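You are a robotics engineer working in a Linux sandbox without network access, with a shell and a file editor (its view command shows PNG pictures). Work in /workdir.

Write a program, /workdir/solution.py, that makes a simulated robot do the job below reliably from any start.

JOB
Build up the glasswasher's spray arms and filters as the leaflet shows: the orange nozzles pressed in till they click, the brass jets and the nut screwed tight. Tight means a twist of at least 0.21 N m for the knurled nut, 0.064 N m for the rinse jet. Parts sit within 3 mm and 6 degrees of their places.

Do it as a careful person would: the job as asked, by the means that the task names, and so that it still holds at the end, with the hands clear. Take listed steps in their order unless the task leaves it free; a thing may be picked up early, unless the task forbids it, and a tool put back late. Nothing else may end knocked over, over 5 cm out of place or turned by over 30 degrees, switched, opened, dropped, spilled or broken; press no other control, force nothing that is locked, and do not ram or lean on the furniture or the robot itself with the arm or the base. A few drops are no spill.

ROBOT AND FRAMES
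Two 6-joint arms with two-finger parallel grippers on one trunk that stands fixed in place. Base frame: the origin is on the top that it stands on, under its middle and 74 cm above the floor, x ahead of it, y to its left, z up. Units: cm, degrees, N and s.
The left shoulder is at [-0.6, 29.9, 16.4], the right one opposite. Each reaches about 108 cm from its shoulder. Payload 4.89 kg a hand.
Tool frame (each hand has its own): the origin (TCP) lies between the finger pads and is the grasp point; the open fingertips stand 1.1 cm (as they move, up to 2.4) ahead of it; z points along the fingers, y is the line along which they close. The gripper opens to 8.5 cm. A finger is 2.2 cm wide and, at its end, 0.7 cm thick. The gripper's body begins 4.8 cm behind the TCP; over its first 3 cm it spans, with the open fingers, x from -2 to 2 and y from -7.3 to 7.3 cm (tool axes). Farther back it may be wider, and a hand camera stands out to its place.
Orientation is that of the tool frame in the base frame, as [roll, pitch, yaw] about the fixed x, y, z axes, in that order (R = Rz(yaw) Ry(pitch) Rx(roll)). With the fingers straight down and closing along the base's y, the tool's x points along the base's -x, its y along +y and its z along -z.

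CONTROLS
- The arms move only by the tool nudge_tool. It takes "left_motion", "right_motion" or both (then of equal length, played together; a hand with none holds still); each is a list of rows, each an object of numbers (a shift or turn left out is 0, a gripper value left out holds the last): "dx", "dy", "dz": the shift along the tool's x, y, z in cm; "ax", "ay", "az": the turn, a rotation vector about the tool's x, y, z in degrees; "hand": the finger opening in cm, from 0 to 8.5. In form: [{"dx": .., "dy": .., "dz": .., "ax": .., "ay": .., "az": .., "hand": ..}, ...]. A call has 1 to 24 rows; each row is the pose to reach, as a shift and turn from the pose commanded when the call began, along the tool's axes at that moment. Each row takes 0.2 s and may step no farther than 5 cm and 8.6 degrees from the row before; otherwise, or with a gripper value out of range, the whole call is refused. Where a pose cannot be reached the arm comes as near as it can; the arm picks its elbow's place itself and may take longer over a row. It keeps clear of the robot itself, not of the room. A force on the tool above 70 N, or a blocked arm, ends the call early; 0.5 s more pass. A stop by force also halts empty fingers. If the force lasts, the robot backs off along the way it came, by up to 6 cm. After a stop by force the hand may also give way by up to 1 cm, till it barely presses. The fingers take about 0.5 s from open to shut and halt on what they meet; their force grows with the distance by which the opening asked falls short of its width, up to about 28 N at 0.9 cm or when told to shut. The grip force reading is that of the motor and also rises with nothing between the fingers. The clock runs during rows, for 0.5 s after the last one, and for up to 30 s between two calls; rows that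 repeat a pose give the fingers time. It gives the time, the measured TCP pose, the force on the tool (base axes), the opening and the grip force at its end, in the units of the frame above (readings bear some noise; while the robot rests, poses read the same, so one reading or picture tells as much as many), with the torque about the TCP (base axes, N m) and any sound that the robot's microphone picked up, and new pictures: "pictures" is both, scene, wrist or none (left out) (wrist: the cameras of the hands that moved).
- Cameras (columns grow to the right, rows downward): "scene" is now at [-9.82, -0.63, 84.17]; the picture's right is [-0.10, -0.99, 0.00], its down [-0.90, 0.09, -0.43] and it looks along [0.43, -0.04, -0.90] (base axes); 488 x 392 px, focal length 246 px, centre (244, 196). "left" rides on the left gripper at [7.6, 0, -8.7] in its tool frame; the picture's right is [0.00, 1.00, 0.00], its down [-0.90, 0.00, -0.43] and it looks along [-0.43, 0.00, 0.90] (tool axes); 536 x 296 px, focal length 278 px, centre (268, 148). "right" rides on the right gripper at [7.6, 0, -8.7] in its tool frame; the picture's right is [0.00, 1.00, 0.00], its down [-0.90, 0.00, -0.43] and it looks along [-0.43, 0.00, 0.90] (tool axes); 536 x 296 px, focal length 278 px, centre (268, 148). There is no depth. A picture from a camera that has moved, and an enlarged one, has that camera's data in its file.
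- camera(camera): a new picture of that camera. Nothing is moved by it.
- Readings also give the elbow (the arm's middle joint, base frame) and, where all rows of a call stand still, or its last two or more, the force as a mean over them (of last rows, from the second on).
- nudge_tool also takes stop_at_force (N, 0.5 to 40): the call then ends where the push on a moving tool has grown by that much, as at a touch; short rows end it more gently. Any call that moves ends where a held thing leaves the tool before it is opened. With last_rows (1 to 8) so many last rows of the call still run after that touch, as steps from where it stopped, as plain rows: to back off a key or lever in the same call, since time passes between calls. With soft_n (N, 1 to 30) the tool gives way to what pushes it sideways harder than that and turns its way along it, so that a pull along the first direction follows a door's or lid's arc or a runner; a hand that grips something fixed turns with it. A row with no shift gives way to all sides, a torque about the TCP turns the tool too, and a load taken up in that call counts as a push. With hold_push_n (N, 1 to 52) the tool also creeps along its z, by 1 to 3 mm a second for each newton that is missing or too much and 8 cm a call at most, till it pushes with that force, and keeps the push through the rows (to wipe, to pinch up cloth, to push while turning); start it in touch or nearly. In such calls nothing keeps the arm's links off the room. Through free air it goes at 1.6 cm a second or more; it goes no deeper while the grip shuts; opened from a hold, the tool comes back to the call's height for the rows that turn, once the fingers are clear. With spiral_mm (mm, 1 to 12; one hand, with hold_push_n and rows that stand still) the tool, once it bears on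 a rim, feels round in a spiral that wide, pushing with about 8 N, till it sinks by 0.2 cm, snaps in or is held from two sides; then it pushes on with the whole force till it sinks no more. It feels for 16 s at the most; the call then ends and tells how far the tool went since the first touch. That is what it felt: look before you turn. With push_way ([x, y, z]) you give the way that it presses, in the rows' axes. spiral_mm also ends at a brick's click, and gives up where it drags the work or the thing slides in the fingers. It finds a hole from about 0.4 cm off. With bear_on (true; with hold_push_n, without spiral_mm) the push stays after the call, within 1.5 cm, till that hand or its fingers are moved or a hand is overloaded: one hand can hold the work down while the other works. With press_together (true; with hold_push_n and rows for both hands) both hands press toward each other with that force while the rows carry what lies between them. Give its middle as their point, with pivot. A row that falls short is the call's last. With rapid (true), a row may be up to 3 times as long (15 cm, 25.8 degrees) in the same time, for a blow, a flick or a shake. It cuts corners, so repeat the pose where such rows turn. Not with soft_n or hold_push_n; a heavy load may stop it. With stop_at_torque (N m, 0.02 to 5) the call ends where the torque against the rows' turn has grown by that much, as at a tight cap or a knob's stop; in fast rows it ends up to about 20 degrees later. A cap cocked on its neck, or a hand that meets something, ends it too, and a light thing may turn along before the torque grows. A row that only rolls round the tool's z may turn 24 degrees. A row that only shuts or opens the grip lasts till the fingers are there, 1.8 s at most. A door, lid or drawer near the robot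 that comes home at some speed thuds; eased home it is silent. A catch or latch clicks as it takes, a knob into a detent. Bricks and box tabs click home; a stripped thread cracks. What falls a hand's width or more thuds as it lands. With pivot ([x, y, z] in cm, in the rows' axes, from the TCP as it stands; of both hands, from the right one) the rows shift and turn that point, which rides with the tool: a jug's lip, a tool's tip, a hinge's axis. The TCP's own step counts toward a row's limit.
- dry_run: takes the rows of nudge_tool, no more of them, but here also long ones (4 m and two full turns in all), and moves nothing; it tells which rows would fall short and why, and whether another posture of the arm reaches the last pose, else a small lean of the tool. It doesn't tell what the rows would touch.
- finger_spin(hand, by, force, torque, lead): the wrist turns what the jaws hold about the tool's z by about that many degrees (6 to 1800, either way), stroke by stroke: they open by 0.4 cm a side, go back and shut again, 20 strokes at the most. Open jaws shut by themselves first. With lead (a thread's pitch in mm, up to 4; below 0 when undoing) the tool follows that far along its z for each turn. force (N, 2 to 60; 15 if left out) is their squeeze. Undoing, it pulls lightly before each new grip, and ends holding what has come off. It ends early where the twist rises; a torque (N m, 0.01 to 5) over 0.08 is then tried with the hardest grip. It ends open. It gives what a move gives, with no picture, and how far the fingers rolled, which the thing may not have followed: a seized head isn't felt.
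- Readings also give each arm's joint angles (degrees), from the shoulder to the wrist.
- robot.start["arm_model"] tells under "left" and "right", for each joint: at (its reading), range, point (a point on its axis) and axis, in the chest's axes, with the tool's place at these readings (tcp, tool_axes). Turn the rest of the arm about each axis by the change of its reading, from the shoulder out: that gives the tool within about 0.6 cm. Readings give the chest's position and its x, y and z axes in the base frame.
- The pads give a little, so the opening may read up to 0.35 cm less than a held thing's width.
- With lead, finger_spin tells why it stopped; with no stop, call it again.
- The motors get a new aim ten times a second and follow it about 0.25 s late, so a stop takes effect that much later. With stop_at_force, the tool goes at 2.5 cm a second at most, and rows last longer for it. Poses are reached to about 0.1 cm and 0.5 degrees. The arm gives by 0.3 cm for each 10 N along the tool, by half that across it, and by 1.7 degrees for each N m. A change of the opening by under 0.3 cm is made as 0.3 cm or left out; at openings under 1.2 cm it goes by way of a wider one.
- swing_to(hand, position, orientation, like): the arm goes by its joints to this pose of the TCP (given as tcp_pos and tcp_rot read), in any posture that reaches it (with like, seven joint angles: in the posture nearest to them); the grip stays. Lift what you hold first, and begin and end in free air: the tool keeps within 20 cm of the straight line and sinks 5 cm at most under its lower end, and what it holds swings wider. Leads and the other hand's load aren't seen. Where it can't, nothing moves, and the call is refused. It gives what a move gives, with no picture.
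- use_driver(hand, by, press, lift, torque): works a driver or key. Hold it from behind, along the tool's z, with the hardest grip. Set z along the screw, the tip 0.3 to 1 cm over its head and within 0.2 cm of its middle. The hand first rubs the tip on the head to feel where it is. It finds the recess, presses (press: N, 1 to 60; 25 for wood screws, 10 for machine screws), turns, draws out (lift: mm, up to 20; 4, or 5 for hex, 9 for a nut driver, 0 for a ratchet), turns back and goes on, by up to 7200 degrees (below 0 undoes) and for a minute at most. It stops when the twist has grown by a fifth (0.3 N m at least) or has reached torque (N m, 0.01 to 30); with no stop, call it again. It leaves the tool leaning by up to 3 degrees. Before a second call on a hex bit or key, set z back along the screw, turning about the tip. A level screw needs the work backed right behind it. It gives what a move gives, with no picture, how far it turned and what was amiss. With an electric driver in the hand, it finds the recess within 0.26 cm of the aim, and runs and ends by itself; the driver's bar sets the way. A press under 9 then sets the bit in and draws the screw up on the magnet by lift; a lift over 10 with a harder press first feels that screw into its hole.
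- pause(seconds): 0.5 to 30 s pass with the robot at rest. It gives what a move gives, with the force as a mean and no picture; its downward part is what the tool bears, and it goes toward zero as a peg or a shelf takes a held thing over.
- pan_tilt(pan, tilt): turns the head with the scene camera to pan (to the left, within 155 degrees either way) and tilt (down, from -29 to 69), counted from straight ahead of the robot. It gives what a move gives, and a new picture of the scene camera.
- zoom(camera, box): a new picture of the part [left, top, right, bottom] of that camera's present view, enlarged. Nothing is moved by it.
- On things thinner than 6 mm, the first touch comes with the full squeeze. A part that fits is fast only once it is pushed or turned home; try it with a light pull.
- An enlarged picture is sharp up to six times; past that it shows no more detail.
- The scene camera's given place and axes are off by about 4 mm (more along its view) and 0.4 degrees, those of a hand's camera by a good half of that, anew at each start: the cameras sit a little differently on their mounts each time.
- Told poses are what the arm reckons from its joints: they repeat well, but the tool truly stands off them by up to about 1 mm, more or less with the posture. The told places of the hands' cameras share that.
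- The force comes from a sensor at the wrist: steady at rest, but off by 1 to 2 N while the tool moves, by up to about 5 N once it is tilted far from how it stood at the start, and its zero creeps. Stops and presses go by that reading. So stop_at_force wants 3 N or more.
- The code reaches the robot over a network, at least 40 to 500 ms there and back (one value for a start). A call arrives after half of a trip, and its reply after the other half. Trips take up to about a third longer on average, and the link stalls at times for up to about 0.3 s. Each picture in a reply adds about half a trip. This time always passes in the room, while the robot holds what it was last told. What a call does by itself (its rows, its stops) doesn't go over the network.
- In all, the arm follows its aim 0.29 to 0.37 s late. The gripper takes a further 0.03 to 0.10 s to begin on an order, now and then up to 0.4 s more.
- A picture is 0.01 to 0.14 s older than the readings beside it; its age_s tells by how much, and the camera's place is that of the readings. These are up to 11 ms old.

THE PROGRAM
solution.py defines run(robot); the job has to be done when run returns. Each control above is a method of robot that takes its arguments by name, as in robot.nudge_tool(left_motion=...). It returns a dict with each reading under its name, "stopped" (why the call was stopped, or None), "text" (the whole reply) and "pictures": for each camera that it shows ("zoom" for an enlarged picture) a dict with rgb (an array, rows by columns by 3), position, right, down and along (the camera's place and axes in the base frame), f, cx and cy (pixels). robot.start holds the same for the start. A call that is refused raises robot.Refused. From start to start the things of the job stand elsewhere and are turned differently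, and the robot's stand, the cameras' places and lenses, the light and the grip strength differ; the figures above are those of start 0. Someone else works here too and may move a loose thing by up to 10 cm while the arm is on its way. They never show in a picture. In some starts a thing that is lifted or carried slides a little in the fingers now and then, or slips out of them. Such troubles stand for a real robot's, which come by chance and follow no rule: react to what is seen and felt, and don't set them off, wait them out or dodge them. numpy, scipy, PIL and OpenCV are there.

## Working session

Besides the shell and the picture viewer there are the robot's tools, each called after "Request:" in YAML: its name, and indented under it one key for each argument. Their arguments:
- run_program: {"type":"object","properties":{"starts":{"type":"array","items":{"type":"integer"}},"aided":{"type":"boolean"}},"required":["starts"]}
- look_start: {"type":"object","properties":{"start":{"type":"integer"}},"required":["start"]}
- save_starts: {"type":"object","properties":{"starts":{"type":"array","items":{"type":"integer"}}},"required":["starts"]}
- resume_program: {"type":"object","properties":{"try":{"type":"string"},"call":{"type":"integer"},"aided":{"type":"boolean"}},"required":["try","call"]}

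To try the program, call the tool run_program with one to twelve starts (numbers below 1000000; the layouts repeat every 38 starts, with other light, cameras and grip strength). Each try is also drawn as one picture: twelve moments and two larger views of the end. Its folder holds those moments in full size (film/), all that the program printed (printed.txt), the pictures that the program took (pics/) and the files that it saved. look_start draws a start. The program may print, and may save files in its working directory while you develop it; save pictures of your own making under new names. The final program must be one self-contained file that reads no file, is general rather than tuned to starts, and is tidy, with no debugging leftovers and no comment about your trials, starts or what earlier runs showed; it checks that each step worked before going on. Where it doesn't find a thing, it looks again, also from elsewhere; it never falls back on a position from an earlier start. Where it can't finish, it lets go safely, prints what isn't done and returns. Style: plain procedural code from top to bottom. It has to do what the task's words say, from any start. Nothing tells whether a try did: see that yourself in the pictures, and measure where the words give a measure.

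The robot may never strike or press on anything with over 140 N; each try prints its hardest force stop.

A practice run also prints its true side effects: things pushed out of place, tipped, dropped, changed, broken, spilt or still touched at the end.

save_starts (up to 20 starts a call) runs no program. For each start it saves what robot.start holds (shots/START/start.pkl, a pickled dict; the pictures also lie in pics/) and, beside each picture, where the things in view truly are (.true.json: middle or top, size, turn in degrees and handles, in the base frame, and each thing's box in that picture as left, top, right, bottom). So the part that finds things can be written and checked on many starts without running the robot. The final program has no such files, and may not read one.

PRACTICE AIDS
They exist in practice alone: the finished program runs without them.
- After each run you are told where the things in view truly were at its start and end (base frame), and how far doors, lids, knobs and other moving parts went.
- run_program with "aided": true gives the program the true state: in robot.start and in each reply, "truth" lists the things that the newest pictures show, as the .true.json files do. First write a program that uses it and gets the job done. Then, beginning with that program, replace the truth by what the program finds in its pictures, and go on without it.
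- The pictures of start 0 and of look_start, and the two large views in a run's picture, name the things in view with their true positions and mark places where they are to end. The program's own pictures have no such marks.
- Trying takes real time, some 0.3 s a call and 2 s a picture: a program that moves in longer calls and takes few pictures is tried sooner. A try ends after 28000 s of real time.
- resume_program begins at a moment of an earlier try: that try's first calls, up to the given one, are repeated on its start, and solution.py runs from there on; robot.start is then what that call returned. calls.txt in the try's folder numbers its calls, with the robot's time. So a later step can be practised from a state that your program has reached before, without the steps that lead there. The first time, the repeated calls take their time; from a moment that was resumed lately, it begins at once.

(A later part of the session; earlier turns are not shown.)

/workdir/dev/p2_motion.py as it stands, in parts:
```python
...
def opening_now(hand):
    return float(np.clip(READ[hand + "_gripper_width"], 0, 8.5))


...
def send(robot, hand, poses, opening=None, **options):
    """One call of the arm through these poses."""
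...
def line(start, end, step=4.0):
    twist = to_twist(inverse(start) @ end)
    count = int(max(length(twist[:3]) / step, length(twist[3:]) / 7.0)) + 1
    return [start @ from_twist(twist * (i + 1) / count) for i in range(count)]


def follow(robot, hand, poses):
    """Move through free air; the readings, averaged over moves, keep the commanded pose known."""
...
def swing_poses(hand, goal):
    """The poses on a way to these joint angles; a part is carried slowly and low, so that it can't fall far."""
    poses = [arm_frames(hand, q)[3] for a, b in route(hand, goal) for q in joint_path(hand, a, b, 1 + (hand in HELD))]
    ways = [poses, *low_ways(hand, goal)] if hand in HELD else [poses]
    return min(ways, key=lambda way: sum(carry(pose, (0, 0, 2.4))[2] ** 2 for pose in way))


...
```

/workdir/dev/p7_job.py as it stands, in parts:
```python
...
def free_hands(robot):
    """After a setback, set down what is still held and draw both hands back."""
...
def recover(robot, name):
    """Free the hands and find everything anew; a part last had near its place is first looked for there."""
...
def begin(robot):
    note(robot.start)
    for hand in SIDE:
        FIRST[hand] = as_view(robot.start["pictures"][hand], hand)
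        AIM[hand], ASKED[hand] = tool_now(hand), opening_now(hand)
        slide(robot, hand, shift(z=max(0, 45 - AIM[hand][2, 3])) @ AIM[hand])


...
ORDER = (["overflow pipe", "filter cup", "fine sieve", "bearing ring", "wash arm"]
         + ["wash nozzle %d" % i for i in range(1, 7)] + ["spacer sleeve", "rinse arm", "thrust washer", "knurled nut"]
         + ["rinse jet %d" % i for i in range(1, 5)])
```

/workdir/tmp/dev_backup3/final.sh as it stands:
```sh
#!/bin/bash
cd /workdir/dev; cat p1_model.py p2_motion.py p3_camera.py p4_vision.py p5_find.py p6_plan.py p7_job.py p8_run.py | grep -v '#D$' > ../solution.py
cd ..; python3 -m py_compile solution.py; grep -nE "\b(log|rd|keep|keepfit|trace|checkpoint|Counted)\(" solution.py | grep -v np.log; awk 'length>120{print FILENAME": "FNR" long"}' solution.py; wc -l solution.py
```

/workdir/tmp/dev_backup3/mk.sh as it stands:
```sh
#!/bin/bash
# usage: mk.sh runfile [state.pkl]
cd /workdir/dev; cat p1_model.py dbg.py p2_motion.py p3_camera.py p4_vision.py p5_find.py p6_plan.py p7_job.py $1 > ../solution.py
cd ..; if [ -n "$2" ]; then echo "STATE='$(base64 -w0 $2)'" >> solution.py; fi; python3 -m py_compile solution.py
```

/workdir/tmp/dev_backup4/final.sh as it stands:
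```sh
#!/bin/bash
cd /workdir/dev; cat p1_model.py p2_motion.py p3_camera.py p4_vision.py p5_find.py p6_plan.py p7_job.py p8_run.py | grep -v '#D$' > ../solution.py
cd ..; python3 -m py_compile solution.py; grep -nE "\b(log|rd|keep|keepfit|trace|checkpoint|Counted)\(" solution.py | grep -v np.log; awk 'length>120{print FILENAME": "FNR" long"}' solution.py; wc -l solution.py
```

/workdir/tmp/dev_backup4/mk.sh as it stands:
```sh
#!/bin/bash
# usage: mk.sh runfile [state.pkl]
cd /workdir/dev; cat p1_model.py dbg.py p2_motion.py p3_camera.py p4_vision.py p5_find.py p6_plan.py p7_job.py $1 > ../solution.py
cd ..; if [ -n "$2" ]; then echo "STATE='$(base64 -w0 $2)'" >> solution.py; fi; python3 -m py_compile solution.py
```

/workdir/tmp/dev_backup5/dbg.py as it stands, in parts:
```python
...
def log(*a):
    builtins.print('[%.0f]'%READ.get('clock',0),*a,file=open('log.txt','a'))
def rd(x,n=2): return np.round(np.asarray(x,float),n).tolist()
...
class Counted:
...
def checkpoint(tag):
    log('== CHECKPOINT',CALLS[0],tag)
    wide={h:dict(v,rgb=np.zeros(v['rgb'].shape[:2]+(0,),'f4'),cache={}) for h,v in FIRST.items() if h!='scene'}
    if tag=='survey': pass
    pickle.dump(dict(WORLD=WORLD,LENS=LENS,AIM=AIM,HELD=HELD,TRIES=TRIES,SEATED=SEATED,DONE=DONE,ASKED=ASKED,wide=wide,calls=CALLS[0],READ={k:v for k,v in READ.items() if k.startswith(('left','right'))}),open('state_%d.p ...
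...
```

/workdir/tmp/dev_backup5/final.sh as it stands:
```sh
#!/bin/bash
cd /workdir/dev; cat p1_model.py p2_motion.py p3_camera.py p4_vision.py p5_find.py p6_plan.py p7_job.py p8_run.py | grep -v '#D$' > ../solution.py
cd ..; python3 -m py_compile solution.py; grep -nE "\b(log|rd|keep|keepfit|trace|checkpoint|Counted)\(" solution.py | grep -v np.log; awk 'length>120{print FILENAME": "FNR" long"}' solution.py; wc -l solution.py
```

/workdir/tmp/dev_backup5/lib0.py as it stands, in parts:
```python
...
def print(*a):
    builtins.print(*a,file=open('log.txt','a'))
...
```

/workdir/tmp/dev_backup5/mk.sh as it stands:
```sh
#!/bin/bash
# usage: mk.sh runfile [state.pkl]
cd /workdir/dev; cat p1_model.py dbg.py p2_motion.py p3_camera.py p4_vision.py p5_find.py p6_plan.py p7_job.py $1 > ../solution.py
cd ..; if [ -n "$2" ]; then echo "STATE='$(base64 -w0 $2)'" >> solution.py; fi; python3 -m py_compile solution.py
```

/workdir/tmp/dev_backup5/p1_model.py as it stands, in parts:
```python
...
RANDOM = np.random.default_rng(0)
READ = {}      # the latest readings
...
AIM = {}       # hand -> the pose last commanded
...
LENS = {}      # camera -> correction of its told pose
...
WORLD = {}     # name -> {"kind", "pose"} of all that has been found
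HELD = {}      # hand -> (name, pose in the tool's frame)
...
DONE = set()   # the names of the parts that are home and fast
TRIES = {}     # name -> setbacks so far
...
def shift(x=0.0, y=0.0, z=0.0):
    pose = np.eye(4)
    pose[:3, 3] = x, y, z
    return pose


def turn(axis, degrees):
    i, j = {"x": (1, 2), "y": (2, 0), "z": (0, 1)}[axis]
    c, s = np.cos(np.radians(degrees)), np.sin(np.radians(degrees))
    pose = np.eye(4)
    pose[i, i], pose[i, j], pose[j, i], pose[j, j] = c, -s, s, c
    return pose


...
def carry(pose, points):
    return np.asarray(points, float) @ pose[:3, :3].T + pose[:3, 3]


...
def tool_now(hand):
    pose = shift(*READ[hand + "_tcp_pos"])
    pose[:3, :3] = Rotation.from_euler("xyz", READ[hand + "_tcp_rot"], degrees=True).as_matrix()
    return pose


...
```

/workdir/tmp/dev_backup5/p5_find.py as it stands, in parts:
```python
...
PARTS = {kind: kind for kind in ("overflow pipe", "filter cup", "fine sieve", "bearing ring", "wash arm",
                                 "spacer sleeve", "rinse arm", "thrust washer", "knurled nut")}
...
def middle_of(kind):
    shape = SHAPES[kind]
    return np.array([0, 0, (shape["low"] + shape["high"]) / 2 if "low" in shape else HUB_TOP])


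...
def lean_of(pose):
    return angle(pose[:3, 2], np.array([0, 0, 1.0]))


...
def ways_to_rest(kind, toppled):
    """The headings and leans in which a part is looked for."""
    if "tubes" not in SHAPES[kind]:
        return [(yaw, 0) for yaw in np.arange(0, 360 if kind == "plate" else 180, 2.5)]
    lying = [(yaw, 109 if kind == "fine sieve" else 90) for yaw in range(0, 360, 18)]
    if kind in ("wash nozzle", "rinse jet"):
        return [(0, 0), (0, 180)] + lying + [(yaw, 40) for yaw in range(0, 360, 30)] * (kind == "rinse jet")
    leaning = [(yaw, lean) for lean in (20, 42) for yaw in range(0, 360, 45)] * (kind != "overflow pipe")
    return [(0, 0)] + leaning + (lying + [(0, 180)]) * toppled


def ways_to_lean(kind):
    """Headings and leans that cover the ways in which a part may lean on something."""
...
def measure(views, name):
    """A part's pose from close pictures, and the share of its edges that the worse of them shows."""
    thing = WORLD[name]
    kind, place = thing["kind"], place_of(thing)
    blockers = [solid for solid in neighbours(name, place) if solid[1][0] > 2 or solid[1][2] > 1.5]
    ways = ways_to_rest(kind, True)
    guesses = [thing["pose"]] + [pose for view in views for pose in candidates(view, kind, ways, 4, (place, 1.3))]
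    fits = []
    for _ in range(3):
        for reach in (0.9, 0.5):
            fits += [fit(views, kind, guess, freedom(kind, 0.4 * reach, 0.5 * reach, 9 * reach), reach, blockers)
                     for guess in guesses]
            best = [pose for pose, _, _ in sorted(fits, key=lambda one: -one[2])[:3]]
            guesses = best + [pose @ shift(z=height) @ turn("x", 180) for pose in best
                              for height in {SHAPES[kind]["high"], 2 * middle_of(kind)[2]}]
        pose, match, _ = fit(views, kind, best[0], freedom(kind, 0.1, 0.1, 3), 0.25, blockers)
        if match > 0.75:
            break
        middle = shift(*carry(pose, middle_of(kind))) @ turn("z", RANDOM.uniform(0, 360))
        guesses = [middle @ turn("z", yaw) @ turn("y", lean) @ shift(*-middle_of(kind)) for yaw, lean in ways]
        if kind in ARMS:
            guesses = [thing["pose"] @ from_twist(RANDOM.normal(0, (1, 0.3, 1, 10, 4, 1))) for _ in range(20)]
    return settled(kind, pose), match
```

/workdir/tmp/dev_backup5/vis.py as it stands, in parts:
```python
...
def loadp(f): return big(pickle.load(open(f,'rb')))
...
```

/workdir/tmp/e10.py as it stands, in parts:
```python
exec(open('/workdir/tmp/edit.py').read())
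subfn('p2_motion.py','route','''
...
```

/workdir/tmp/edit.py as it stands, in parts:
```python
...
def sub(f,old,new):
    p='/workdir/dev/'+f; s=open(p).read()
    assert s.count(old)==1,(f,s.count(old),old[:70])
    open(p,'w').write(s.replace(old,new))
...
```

View /workdir/tmp/m.png

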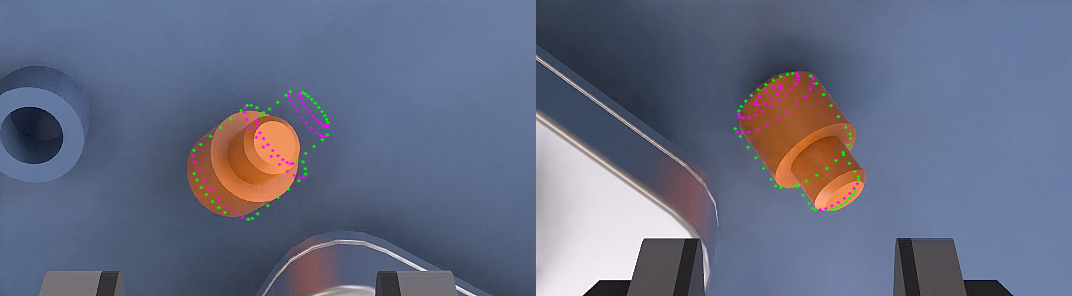

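```bash
cd /workdir; cat > tmp/e11.py <<'EOF'
exec(open('/workdir/tmp/edit.py').read())
sub('p5_find.py','''        return [(0, 0), (0, 180)] + lying + [(yaw, 40) for yaw in range(0, 360, 30)] * (kind == "rinse jet")
''','''        leans = [40] * (kind == "rinse jet") + [135] * toppled
        return [(0, 0), (0, 180)] + lying + [(yaw, lean) for lean in leans for yaw in range(0, 360, 30)]
''')
sub('p5_find.py','''        guesses = [middle @ turn("z", yaw) @ turn("y", lean) @ shift(*-middle_of(kind)) for yaw, lean in ways]
''','''        guesses = [middle @ turn("z", yaw) @ turn("y", lean) @ shift(*-middle_of(kind))
                   for yaw, lean in (*ways, *RANDOM.permutation(ways_to_lean(kind))[:15])]
''')
EOF
python3 tmp/e11.py; cat > tmp/g6.py <<'EOF'
import sys; F=sys.argv[1:]; __name__='x'; exec(open('tmp/h.py').read())
for f in F:
  for k in range(3):
    D=loadp(f); WORLD.clear(); WORLD.update(D['world']); LENS.update(D['lens']); n=D['name']; t=time.time()
    p,m=measure(D['views'],n); print(f,rd(carry(p,middle_of(PARTS[n]))),rd(lean_of(p)),rd(m),'%.0fs'%(time.time()-t))
EOF
python3 tmp/g6.py runs/042_start42/loc_1482.pkl; grep -h -B3 -A3 "slipped" runs/042_start48/log.txt | cut -c1-200; grep -h "located" runs/04[12]_start*/log.txt | grep -v "nozzle 6" | awk '$NF<0.8' | cut -c1-120 | head -20
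```

```text
runs/042_start42/loc_1482.pkl [22.92, 15.1, 2.46] 134.78 0.97 1s
runs/042_start42/loc_1482.pkl [22.92, 15.1, 2.46] 134.76 0.97 1s
runs/042_start42/loc_1482.pkl [22.92, 15.1, 2.46] 134.76 0.97 1s
[1270] again [0.0, 0.0, 0.04, -0.06, 0.01, 0.0] 0.9
[1277]   shut 1.56
[1284]    send right 22 None {} | stopped in row 22 (right hand): the held thing left the tool; the commanded pose is now th ['stopped in row 22 (right hand): the held thing left the tool; the command
[1284] SETBACK wash nozzle 6 the wash nozzle slipped from the fingers 
[1295] survey plate [0.03, -0.0, -0.0, 0.0, -0.0, 0.11] 0.85
[1295] survey {'spacer sleeve': [35.5, -26.6, 2.3, 0.91], 'rinse arm': [30.5, 29.1, 2.2, 0.88], 'thrust washer': [57.0, -25.4, 0.5, 0.99], 'knurled nut': [11.7, -20.6, 1.0, 0.96], 'wash nozzle 6': [29
[1321] located wash nozzle 6 [29.25, 23.16, 1.99] 90.0 0.9
[9560] located rinse arm [30.64, 27.78, 2.19] 0.0 0.79
[1939] located rinse jet 3 [18.96, -25.01, 2.14] 0.0 0.76
[298] located bearing ring [29.05, -37.19, 0.5] 0.0 0.78
[1449] located rinse arm [35.19, 29.72, 2.19] 0.0 0.79
[1482] located wash nozzle 4 [23.01, 15.19, 1.98] 90.0 0.39
[1607] located wash nozzle 5 [31.45, -29.78, 1.92] 1.24 0.07
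[1540] located rinse arm [29.82, 21.29, 2.2] 0.0 0.78
```

```bash
cd /workdir; cat > dev/t12.py <<'EOF'


_swing = swing
RNG, DROPS = [], {}
def swing(robot, hand, goal):
    if hand in HELD and FRESH[0]:
        FRESH[0] = False
        name = HELD[hand][0]
        if RNG[0].random() < (0.3 if DROPS.get(name, 0) < 1 else 0):
            DROPS[name] = DROPS.get(name, 0) + 1
            poses = swing_poses(hand, goal)
            k = int((len(poses) - 3) * RNG[0].uniform(0.1, 0.9)) + 1
            follow(robot, hand, line(AIM[hand], poses[0]) + poses[1:k])
            log("DROP", name, rd((tool_now(hand) @ HELD[hand][1])[:3, 3], 1), CALLS[0])
            held = HELD.pop(hand)
            send(robot, hand, poses[k:k + 3], min(8.5, opening_now(hand) + 0.8))
            send(robot, hand, [AIM[hand]] * 3, 0)
            HELD[hand] = held
            send(robot, hand, [AIM[hand]])
    _swing(robot, hand, goal)
FRESH = [False]
_pick_up = pick_up
def pick_up(robot, name, move):
    FRESH[0] = True
    _pick_up(robot, name, move)
def persist(robot, name, step, *arguments):
    upset = False
    for _ in range(5):
        if READ["clock"] > 5500 and name != "plate": return False
        try:
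            if upset:
                recover(robot, name) if "plate" in WORLD and name != "plate" else free_hands(robot)
                upset = False
            step(robot, *arguments)
            return True
        except (Setback, robot.Refused, LookupError, ValueError) as setback:
            log("SETBACK", name, setback, "" if isinstance(setback, Setback) else __import__("traceback").format_exc())
            TRIES[name], upset = TRIES.get(name, 0) + 1, True
            if "nowhere" in str(setback): break
    return False
def run(robot):
    robot = Counted(robot)
    RNG.append(np.random.default_rng(int(np.sum(robot.start["pictures"]["scene"]["rgb"]))))
    begin(robot)
    going = persist(robot, "plate", first_survey)
    checkpoint("survey")
    for name in ORDER:
        if going and not persist(robot, name, fit_part, name):
            log("STUCK", name); going = "nozzle" in name or "jet" in name
            persist(robot, "plate", free_hands); WORLD.pop(name, None)
    persist(robot, "plate", finish)
    log("END", [n for n in ORDER if n not in DONE], TRIES)
def print(*a): pass
EOF
dev/final.sh; dev/mk.sh t12.py
```

```text
2059 solution.py
```

Request:
run_program:
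  starts: [38,45,49,50,53,56]
  aided: true

```text
start 38: the program ran to its end; ended at 1303 s after 397 calls; force stops 0; side effects: none; picture: runs/043_start38/film.png
truly, at the start (base frame, cm): sump plate middle [30.9, 2.5, 8.9], turned -90.0 degrees; overflow pipe middle [41.7, -17.8, 5.7], turned -95.0 degrees; bearing ring middle [27.7, -29.2, 1.7], turned -12.0 degrees; wash arm middle [27.6, 20.1, 2.4], turned 179.0 degrees; spacer sleeve middle [37.0, -37.4, 1.1], turned -79.0 degrees; rinse arm middle [40.1, 31.5, 2.2], turned 5.0 degrees; thrust washer middle [53.2, -29.4, 0.5], turned 111.0 degrees; knurled nut middle [16.9, -18.7, 2.2], turned 53.0 degrees; spray arm leaflet middle [56.4, 1.0, 13.3], turned -90.0 degrees; blue parts board middle [30.5, 1.0, 1.4], turned -90.0 degrees
truly, at the end (base frame, cm): sump plate middle [30.9, 2.5, 8.9], turned -90.0 degrees; filter cup middle [25.8, 12.1, 4.9], turned -93.0 degrees; fine sieve middle [25.8, 12.1, 5.5], turned -31.0 degrees; overflow pipe middle [24.3, -9.0, 7.5], turned -65.0 degrees; bearing ring middle [30.9, 2.6, 7.1], turned 33.0 degrees; wash arm middle [30.3, 21.5, 2.7], turned 177.0 degrees; spacer sleeve middle [37.0, -37.4, 1.1], turned -79.0 degrees; rinse arm middle [40.1, 31.5, 2.2], turned 5.0 degrees; thrust washer middle [53.2, -29.4, 0.5], turned 111.0 degrees; knurled nut middle [16.9, -18.7, 2.2], turned 53.0 degrees; wash nozzle middle [15.3, -3.0, 0.8], turned 36.0 degrees; wash nozzle middle [19.4, 26.8, 2.0], turned 82.0 degrees; wash nozzle middle [9.6, 3.2, 0.8], turned 7.0 degrees; wash nozzle middle [9.7, -5.1, 0.8], turned 81.0 degrees; wash nozzle middle [10.2, 15.8, 0.8], turned -56.0 degrees; wash nozzle middle [15.3, -27.0, 1.2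], turned 67.0 degrees
truly, parts that move: pizza box right front ear turns from 90 (shut) to 0 (open) degrees: -0 at the start, -0 to -0 on the way, -0 at the end; pizza box left front ear turns from 90 (shut) to 0 (open) degrees: -0 at the start, -0 to -0 on the way, -0 at the end; pizza box inner wall turns from 90 (shut) to 0 (open) degrees: 0 at the start, 0 to 0 on the way, 0 at the end; pizza box left side turns from 90 (shut) to 0 (open) degrees: 0 at the start, 0 to 0 on the way, 0 at the end

start 45: the program ran to its end; ended at 4117 s after 1493 calls; force stops 0; side effects: none; picture: runs/043_start45/film.png
truly, at the start (base frame, cm): sump plate middle [33.3, -4.0, 8.9], turned -90.0 degrees; filter cup middle [34.2, -38.6, 3.1], turned -175.0 degrees; fine sieve middle [46.9, -33.1, 2.1], turned -6.0 degrees; overflow pipe middle [39.5, -21.8, 5.7], turned -90.0 degrees; bearing ring middle [32.5, -24.8, 1.7], turned 56.0 degrees; wash arm middle [30.5, 16.5, 2.4], turned 0.0 degrees; spacer sleeve middle [38.2, -44.8, 1.1], turned 177.0 degrees; rinse arm middle [30.5, 24.0, 2.2], turned 0.0 degrees; thrust washer middle [56.7, -40.9, 0.5], turned -3.0 degrees; knurled nut middle [15.3, -21.4, 1.2], turned 50.0 degrees; spray arm leaflet middle [56.4, -1.4, 13.3], turned -89.0 degrees; blue parts board middle [30.5, -4.0, 1.4], turned -90.0 degrees
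truly, at the end (base frame, cm): sump plate middle [33.3, -4.0, 8.9], turned -90.0 degrees; filter cup middle [28.1, 5.5, 4.9], turned -160.0 degrees; fine sieve middle [28.1, 5.4, 5.5], turned 83.0 degrees; overflow pipe middle [26.7, -15.4, 7.5], turned -76.0 degrees; bearing ring middle [33.3, -4.0, 7.1], turned 70.0 degrees; wash arm middle [33.3, -4.0, 8.8], turned -89.0 degrees; spacer sleeve middle [33.3, -4.0, 11.1], turned -168.0 degrees; rinse arm middle [33.3, -4.0, 13.2], turned 0.0 degrees; thrust washer middle [33.3, -4.1, 14.7], turned 58.0 degrees; knurled nut middle [29.5, -27.1, 2.2], turned 161.0 degrees; wash nozzle middle [33.2, 0.5, 9.6], turned 56.0 degrees; wash nozzle middle [33.3, -8.5, 9.5], turned 35.0 degrees; wash nozzle middle [33.2, 3.6, 9.5], turned 132.0 degrees; wash nozzle middle [33.2, 6.7, 9.5], turned 37.0 degrees; rinse jet middle [12.4, 0.9, 0.9], turned -62.0 degrees; rinse jet middle [10.9, -4.4, 1.0], turned -128.0 degrees

start 49: the program ran to its end; ended at 4245 s after 1686 calls; force stops 0; side effects: none; picture: runs/043_start49/film.png
truly, at the start (base frame, cm): sump plate middle [33.3, 1.0, 8.9], turned -90.0 degrees; filter cup middle [33.4, -39.5, 1.9], turned 75.0 degrees; fine sieve middle [46.6, -32.9, 2.1], turned -19.0 degrees; overflow pipe middle [39.5, -19.5, 5.7], turned -33.0 degrees; wash arm middle [30.5, 21.5, 2.4], turned 0.0 degrees; spacer sleeve middle [40.1, -33.8, 2.3], turned -115.0 degrees; rinse arm middle [30.5, 29.0, 2.2], turned 0.0 degrees; thrust washer middle [39.7, -27.5, 1.7], turned -115.0 degrees; knurled nut middle [25.0, -28.4, 2.2], turned -156.0 degrees; spray arm leaflet middle [56.3, 4.1, 13.3], turned -89.0 degrees; blue parts board middle [30.5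, 1.0, 1.4], turned -90.0 degrees
truly, at the end (base frame, cm): sump plate middle [33.3, 1.1, 8.9], turned -90.0 degrees; filter cup middle [28.1, 10.6, 4.9], turned 108.0 degrees; fine sieve middle [28.1, 10.6, 5.5], turned 71.0 degrees; overflow pipe middle [26.7, -10.4, 7.5], turned -17.0 degrees; bearing ring middle [33.3, 1.1, 7.1], turned 150.0 degrees; wash arm middle [33.3, 1.1, 8.8], turned -91.0 degrees; spacer sleeve middle [33.3, 1.1, 11.1], turned -102.0 degrees; rinse arm middle [33.3, 1.1, 13.2], turned -3.0 degrees; thrust washer middle [33.3, 1.1, 14.6], turned -72.0 degrees; knurled nut middle [33.3, 1.1, 16.1], turned 161.0 degrees; wash nozzle middle [33.3, 5.6, 9.5], turned 55.0 degrees; wash nozzle middle [33.2, -3.4, 9.5], turned -35.0 degrees; wash nozzle middle [33.4, 11.7, 9.4], turned 43.0 degrees; wash nozzle middle [33.4, 8.6, 9.5], turned -118.0 degrees; wash nozzle middle [33.2, -9.6, 9.5], turned 87.0 degrees; wash nozzle middle [33.2, -6.5, 9.5], turned 1.0 degrees

start 50: the program ran to its end; ended at 3966 s after 1478 calls; force stops 0; side effects: none; picture: runs/043_start50/film.png
truly, at the start (base frame, cm): sump plate middle [33.3, 1.0, 8.9], turned -90.0 degrees; filter cup middle [30.4, -38.8, 1.9], turned -80.0 degrees; fine sieve middle [31.5, -26.5, 3.3], turned 41.0 degrees; overflow pipe middle [40.2, -19.3, 5.7], turned -176.0 degrees; bearing ring middle [50.3, -37.8, 0.5], turned -110.0 degrees; wash arm middle [30.5, 21.5, 2.4], turned 0.0 degrees; rinse arm middle [35.5, 32.0, 2.2], turned -23.0 degrees; thrust washer middle [50.0, -29.8, 0.5], turned -51.0 degrees; knurled nut middle [16.8, -24.0, 2.2], turned 173.0 degrees; spray arm leaflet middle [56.0, -0.8, 13.3], turned -90.0 degrees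; blue parts board middle [30.5, 1.0, 1.4], turned -90.0 degrees
truly, at the end (base frame, cm): sump plate middle [33.3, 1.1, 8.9], turned -90.0 degrees; filter cup middle [28.1, 10.5, 4.9], turned -88.0 degrees; fine sieve middle [28.1, 10.5, 5.5], turned -169.0 degrees; overflow pipe middle [26.6, -10.4, 7.5], turned -162.0 degrees; bearing ring middle [33.3, 1.1, 7.1], turned -109.0 degrees; wash arm middle [33.3, 1.1, 8.8], turned -91.0 degrees; spacer sleeve middle [33.3, 1.1, 11.1], turned 152.0 degrees; rinse arm middle [33.3, 1.1, 13.2], turned -3.0 degrees; thrust washer middle [33.2, 1.0, 14.6], turned -7.0 degrees; knurled nut middle [33.3, 1.1, 16.1], turned 88.0 degrees; wash nozzle middle [33.1, -9.6, 9.4], turned -4.0 degrees; wash nozzle middle [33.4, 8.6, 9.5], turned -4.0 degrees; wash nozzle middle [33.2, -6.5, 9.4], turned -126.0 degrees; wash nozzle middle [33.4, 5.6, 9.5], turned -6.0 degrees; wash nozzle middle [33.2, -3.4, 9.5], turned 42.0 degrees; wash nozzle middle [33.5, 11.8, 9.6], turned 33.0 degrees

start 53: the program ran to its end; ended at 3578 s after 1332 calls; force stops 0; side effects: none; picture: runs/043_start53/film.png
truly, at the start (base frame, cm): sump plate middle [33.3, 1.0, 8.9], turned -90.0 degrees; filter cup middle [39.0, -25.1, 3.1], turned 98.0 degrees; fine sieve middle [28.8, -38.5, 2.1], turned -12.0 degrees; overflow pipe middle [39.5, -16.8, 5.7], turned -90.0 degrees; bearing ring middle [32.3, -18.5, 1.7], turned -90.0 degrees; wash arm middle [30.5, 21.5, 2.4], turned 0.0 degrees; spacer sleeve middle [46.7, -25.5, 1.1], turned -39.0 degrees; rinse arm middle [31.7, 30.5, 2.2], turned 21.0 degrees; knurled nut middle [22.1, -25.2, 2.2], turned -164.0 degrees; spray arm leaflet middle [56.4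, 1.0, 13.3], turned -90.0 degrees; blue parts board middle [30.5, 1.0, 1.4], turned -90.0 degrees
truly, at the end (base frame, cm): sump plate middle [33.2, 1.1, 8.9], turned -90.0 degrees; filter cup middle [28.1, 10.6, 4.9], turned 124.0 degrees; fine sieve middle [28.1, 10.6, 5.5], turned 72.0 degrees; overflow pipe middle [26.6, -10.4, 7.5], turned -85.0 degrees; bearing ring middle [33.3, 1.1, 7.1], turned -76.0 degrees; wash arm middle [33.2, 1.1, 8.8], turned -90.0 degrees; spacer sleeve middle [33.2, 1.1, 11.1], turned 3.0 degrees; rinse arm middle [33.2, 1.1, 13.2], turned -3.0 degrees; thrust washer middle [33.3, 1.1, 14.6], turned -161.0 degrees; knurled nut middle [33.2, 1.1, 16.1], turned 10.0 degrees; wash nozzle middle [33.2, 8.7, 9.5], turned 17.0 degrees; wash nozzle middle [33.3, -9.6, 9.4], turned -153.0 degrees; wash nozzle middle [33.3, -6.5, 9.4], turned -145.0 degrees; wash nozzle middle [33.2, 5.6, 9.5], turned -158.0 degrees; wash nozzle middle [33.3, -3.4, 9.5], turned 94.0 degrees; rinse jet middle [22.8, 1.6, 14.0], turned 59.0 degrees

start 56: the program ran to its end; ended at 3059 s after 1219 calls; force stops 0; side effects: none; picture: runs/043_start56/film.png
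truly, at the start (base frame, cm): sump plate middle [33.3, 1.0, 8.9], turned -90.0 degrees; fine sieve middle [24.2, -37.2, 2.6], turned -44.0 degrees; overflow pipe middle [39.5, -16.8, 5.7], turned -90.0 degrees; bearing ring middle [33.2, -21.6, 1.7], turned 108.0 degrees; wash arm middle [30.5, 21.5, 2.4], turned 0.0 degrees; spacer sleeve middle [39.9, -39.7, 1.1], turned 82.0 degrees; rinse arm middle [40.9, 26.4, 2.2], turned -178.0 degrees; thrust washer middle [34.2, -38.3, 0.5], turned -116.0 degrees; knurled nut middle [15.3, -24.0, 1.2], turned -141.0 degrees; spray arm leaflet middle [56.4, 1.0, 13.3], turned -90.0 degrees; blue parts board middle [30.5, 1.0, 1.4], turned -90.0 degrees
truly, at the end (base frame, cm): sump plate middle [33.3, 1.1, 8.9], turned -90.0 degrees; filter cup middle [28.1, 10.5, 4.9], turned -154.0 degrees; fine sieve middle [28.1, 10.4, 5.5], turned 74.0 degrees; overflow pipe middle [26.7, -10.5, 7.5], turned -75.0 degrees; bearing ring middle [33.3, 1.0, 7.1], turned 130.0 degrees; wash arm middle [33.3, 1.0, 8.8], turned -91.0 degrees; spacer sleeve middle [33.3, 1.0, 11.1], turned 69.0 degrees; rinse arm middle [33.3, 1.1, 13.2], turned 178.0 degrees; thrust washer middle [33.3, 1.1, 14.6], turned -114.0 degrees; knurled nut middle [33.3, 1.1, 16.1], turned -151.0 degrees; wash nozzle middle [33.5, 11.7, 9.5], turned -113.0 degrees; wash nozzle middle [33.2, -3.4, 9.5], turned 24.0 degrees; wash nozzle middle [33.4, 5.6, 9.4], turned -50.0 degrees; wash nozzle middle [33.2, -6.5, 9.5], turned 71.0 degrees; wash nozzle middle [33.1, -9.6, 9.5], turned -59.0 degrees; wash nozzle middle [33.4, 8.6, 9.4], turned 78.0 degrees
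```

```bash
cd /workdir; ls; ls runs | tail -20; for s in 38 45 49 50 53 56; do echo == $s; grep -E "DROP|SETBACK|STUCK|END" runs/043_start$s/log.txt | cut -c1-200 | head -60; done
```

```text
__pycache__
dev
pics
runs
shots
solution.py
start0
tmp
040_start51
040_start53
041_start39
041_start41
041_start44
041_start52
041_start55
041_start57
042_start40
042_start42
042_start43
042_start46
042_start47
042_start48
043_start38
043_start45
043_start49
043_start50
043_start53
043_start56
== 38
[336] DROP fine sieve [23.3, 1.6, 9.9] 120
[341] SETBACK fine sieve the fine sieve slipped from the fingers 
[552] DROP wash arm [30.2, 18.3, 8.0] 201
[557] SETBACK wash arm the wash arm slipped from the fingers 
[1303] SETBACK wash arm the wash arm is nowhere to be seen 
[1303] STUCK wash arm
[1303] END ['wash arm', 'wash nozzle 1', 'wash nozzle 2', 'wash nozzle 3', 'wash nozzle 4', 'wash nozzle 5', 'wash nozzle 6', 'spacer sleeve', 'rinse arm', 'thrust washer', 'knurled nut', 'rinse jet 1
== 45
[404] DROP wash arm [38.2, 2.7, 13.7] 165
[408] SETBACK wash arm the wash arm slipped from the fingers 
[581] DROP wash nozzle 1 [23.8, -25.2, 8.0] 222
[586] SETBACK wash nozzle 1 the wash nozzle slipped from the fingers 
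[685] SETBACK wash nozzle 1 the wash nozzle has moved 
[1205] DROP wash nozzle 3 [29.4, -37.7, 4.6] 457
[1210] SETBACK wash nozzle 3 the wash nozzle slipped from the fingers 
[1424] DROP wash nozzle 4 [33.0, -33.6, 5.1] 546
[1429] SETBACK wash nozzle 4 the wash nozzle slipped from the fingers 
[1719] SETBACK wash nozzle 5 the fingers missed the wash nozzle 
[2155] DROP wash nozzle 6 [38.3, -6.6, 16.5] 810
[2159] SETBACK wash nozzle 6 the wash nozzle slipped from the fingers 
[2504] DROP knurled nut [17.4, -20.6, 12.8] 956
[2509] SETBACK knurled nut the knurled nut slipped from the fingers 
[2881] SETBACK knurled nut the knurled nut could not be brought to its place 
[3252] SETBACK knurled nut the knurled nut could not be brought to its place 
[3682] SETBACK knurled nut the knurled nut could not be brought to its place 
[4104] SETBACK knurled nut the knurled nut could not be brought to its place 
[4104] STUCK knurled nut
[4117] END ['knurled nut', 'rinse jet 1', 'rinse jet 2', 'rinse jet 3', 'rinse jet 4'] {'wash arm': 1, 'wash nozzle 1': 2, 'wash nozzle 3': 1, 'wash nozzle 4': 1, 'wash nozzle 5': 1, 'wash nozzle 6': 
== 49
[198] DROP filter cup [30.1, -32.7, 5.9] 87
[202] SETBACK filter cup the filter cup slipped from the fingers 
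[580] SETBACK wash nozzle 1 the fingers missed the wash nozzle 
[648] DROP wash nozzle 1 [16.6, 14.1, 4.2] 273
[652] SETBACK wash nozzle 1 the wash nozzle slipped from the fingers 
[946] DROP wash nozzle 2 [33.0, -7.9, 14.1] 398
[950] SETBACK wash nozzle 2 the wash nozzle slipped from the fingers 
[1194] SETBACK wash nozzle 3 the fingers missed the wash nozzle 
[1433] SETBACK wash nozzle 3 the wash nozzle won't go in 
[1662] SETBACK wash nozzle 4 the fingers missed the wash nozzle 
[1719] SETBACK wash nozzle 4 the fingers missed the wash nozzle 
[1774] SETBACK wash nozzle 4 the fingers missed the wash nozzle 
[2021] DROP wash nozzle 5 [26.0, -16.9, 6.0] 905
[2025] SETBACK wash nozzle 5 the wash nozzle slipped from the fingers 
[2306] DROP wash nozzle 6 [30.9, -16.0, 5.1] 1022
[2310] SETBACK wash nozzle 6 the wash nozzle slipped from the fingers 
[3034] DROP rinse jet 1 [39.3, -20.6, 6.0] 1269
[3039] SETBACK rinse jet 1 the rinse jet slipped from the fingers 
[3353] DROP rinse jet 2 [14.9, -18.5, 9.4] 1380
[3357] SETBACK rinse jet 2 the rinse jet slipped from the fingers 
[3727] DROP rinse jet 3 [20.4, -24.0, 8.1] 1507
[3731] SETBACK rinse jet 3 the rinse jet slipped from the fingers 
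[3774] SETBACK rinse jet 3 the fingers did not get round the rinse jet 
[4245] END [] {'filter cup': 1, 'wash nozzle 1': 2, 'wash nozzle 2': 1, 'wash nozzle 3': 2, 'wash nozzle 4': 3, 'wash nozzle 5': 1, 'wash nozzle 6': 1, 'rinse jet 1': 1, 'rinse jet 2': 1, 'rinse jet 3
== 50
[201] DROP filter cup [26.1, -28.7, 5.0] 87
[206] SETBACK filter cup the filter cup slipped from the fingers 
[335] DROP fine sieve [23.9, -9.8, 14.9] 142
[340] SETBACK fine sieve the fine sieve slipped from the fingers 
[563] SETBACK bearing ring the bearing ring is not where it was 
[714] DROP wash arm [37.3, 12.5, 11.1] 288
[718] SETBACK wash arm the wash arm slipped from the fingers 
[1040] DROP wash nozzle 2 [37.7, 1.0, 19.0] 430
[1044] SETBACK wash nozzle 2 the wash nozzle slipped from the fingers 
[1284] DROP wash nozzle 3 [25.1, 20.7, 5.0] 532
[1288] SETBACK wash nozzle 3 the wash nozzle slipped from the fingers 
[1491] DROP wash nozzle 4 [21.7, 20.7, 5.0] 618
[1496] SETBACK wash nozzle 4 the wash nozzle slipped from the fingers 
[1690] DROP wash nozzle 5 [40.4, -6.1, 7.9] 703
[1694] SETBACK wash nozzle 5 the wash nozzle slipped from the fingers 
[1892] SETBACK wash nozzle 6 the fingers did not get round the wash nozzle 
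[1950] SETBACK wash nozzle 6 the fingers did not get round the wash nozzle 
[2034] SETBACK wash nozzle 6 the fingers did not get round the wash nozzle 
[2111] DROP wash nozzle 6 [35.5, -26.3, 4.9] 862
[2115] SETBACK wash nozzle 6 the wash nozzle slipped from the fingers 
[2735] DROP rinse jet 1 [25.7, -5.2, 15.4] 1068
[2739] SETBACK rinse jet 1 the rinse jet slipped from the fingers 
[2961] DROP rinse jet 2 [22.1, -9.9, 15.0] 1142
[2965] SETBACK rinse jet 2 the rinse jet slipped from the fingers 
[3300] DROP rinse jet 3 [11.2, -0.9, 12.9] 1251
[3304] SETBACK rinse jet 3 the rinse jet slipped from the fingers 
[3689] DROP rinse jet 4 [25.7, -36.8, 4.0] 1383
[3694] SETBACK rinse jet 4 the rinse jet slipped from the fingers 
[3966] END [] {'filter cup': 1, 'fine sieve': 1, 'bearing ring': 1, 'wash arm': 1, 'wash nozzle 2': 1, 'wash nozzle 3': 1, 'wash nozzle 4': 1, 'wash nozzle 5': 1, 'wash nozzle 6': 4, 'rinse jet 1': 1,
== 53
[142] DROP overflow pipe [39.5, -16.8, 7.2] 61
[147] SETBACK overflow pipe the overflow pipe slipped from the fingers 
[257] SETBACK filter cup the fingers missed the filter cup 
[331] DROP filter cup [27.5, 3.1, 11.9] 141
[336] SETBACK filter cup the filter cup slipped from the fingers 
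[466] DROP fine sieve [23.2, -7.9, 14.6] 198
[470] SETBACK fine sieve the fine sieve slipped from the fingers 
[1084] DROP wash nozzle 2 [35.1, -9.3, 13.0] 443
[1088] SETBACK wash nozzle 2 the wash nozzle slipped from the fingers 
[1371] DROP wash nozzle 3 [31.4, -19.8, 9.6] 563
[1375] SETBACK wash nozzle 3 the wash nozzle slipped from the fingers 
[1530] DROP wash nozzle 4 [24.2, 19.6, 5.1] 627
[1535] SETBACK wash nozzle 4 the wash nozzle slipped from the fingers 
[1850] DROP wash nozzle 5 [33.3, -20.6, 9.6] 755
[1855] SETBACK wash nozzle 5 the wash nozzle slipped from the fingers 
[2063] SETBACK wash nozzle 6 there is no room to grip the wash nozzle 
[2112] SETBACK wash nozzle 6 there is no room to grip the wash nozzle 
[2162] SETBACK wash nozzle 6 there is no room to grip the wash nozzle 
[2210] SETBACK wash nozzle 6 there is no room to grip the wash nozzle 
[2258] SETBACK wash nozzle 6 there is no room to grip the wash nozzle 
[2258] STUCK wash nozzle 6
[2409] DROP thrust washer [25.4, -34.2, 6.8] 992
[2413] SETBACK thrust washer the thrust washer slipped from the fingers 
[2526] DROP knurled nut [28.5, -17.5, 10.4] 1051
[2531] SETBACK knurled nut the knurled nut slipped from the fingers 
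[3178] DROP rinse jet 3 [18.2, -2.9, 12.5] 1216
[3182] SETBACK rinse jet 3 the rinse jet slipped from the fingers 
[3578] END ['wash nozzle 6'] {'overflow pipe': 1, 'filter cup': 2, 'fine sieve': 1, 'wash nozzle 2': 1, 'wash nozzle 3': 1, 'wash nozzle 4': 1, 'wash nozzle 5': 1, 'wash nozzle 6': 5, 'thrust washer':
== 56
[353] DROP bearing ring [36.6, -7.1, 16.4] 162
[357] SETBACK bearing ring the bearing ring slipped from the fingers 
[630] DROP wash nozzle 1 [34.0, -15.8, 10.8] 284
[634] SETBACK wash nozzle 1 the wash nozzle slipped from the fingers 
[819] DROP wash nozzle 2 [19.5, 27.3, 22.1] 374
[823] SETBACK wash nozzle 2 the wash nozzle slipped from the fingers 
[1146] DROP wash nozzle 3 [19.4, 9.1, 6.0] 519
[1150] SETBACK wash nozzle 3 the wash nozzle slipped from the fingers 
[1274] DROP wash nozzle 4 [30.6, -24.3, 5.0] 583
[1278] SETBACK wash nozzle 4 the wash nozzle slipped from the fingers 
[1588] DROP wash nozzle 6 [19.3, 8.8, 6.0] 720
[1591] SETBACK wash nozzle 6 the wash nozzle slipped from the fingers 
[1834] DROP spacer sleeve [37.1, -19.0, 6.0] 828
[1838] SETBACK spacer sleeve the spacer sleeve slipped from the fingers 
[1997] DROP thrust washer [40.7, -24.2, 3.9] 910
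[2001] SETBACK thrust washer the thrust washer slipped from the fingers 
[2326] DROP rinse jet 1 [17.6, -6.0, 13.6] 1002
[2330] SETBACK rinse jet 1 the rinse jet slipped from the fingers 
[3059] END [] {'bearing ring': 1, 'wash nozzle 1': 1, 'wash nozzle 2': 1, 'wash nozzle 3': 1, 'wash nozzle 4': 1, 'wash nozzle 6': 1, 'spacer sleeve': 1, 'thrust washer': 1, 'rinse jet 1': 1}
```

```bash
cd /workdir; wc -l dev/*.py
```

```text
    41 dev/dbg.py
    44 dev/dims.py
     9 dev/last.py
    88 dev/lib0.py
    15 dev/meas.py
    17 dev/mont.py
    19 dev/ortho.py
   350 dev/p1_model.py
   196 dev/p2_motion.py
   110 dev/p3_camera.py
   217 dev/p4_vision.py
   361 dev/p5_find.py
   221 dev/p6_plan.py
   623 dev/p7_job.py
    17 dev/p8_run.py
    17 dev/t1.py
    35 dev/t10.py
    12 dev/t11.py
    53 dev/t12.py
    42 dev/t2.py
    17 dev/t3.py
    20 dev/t4.py
    19 dev/t5.py
    27 dev/t6.py
    47 dev/t7.py
    11 dev/t8.py
    22 dev/t9.py
    46 dev/vis.py
  2696 total
```

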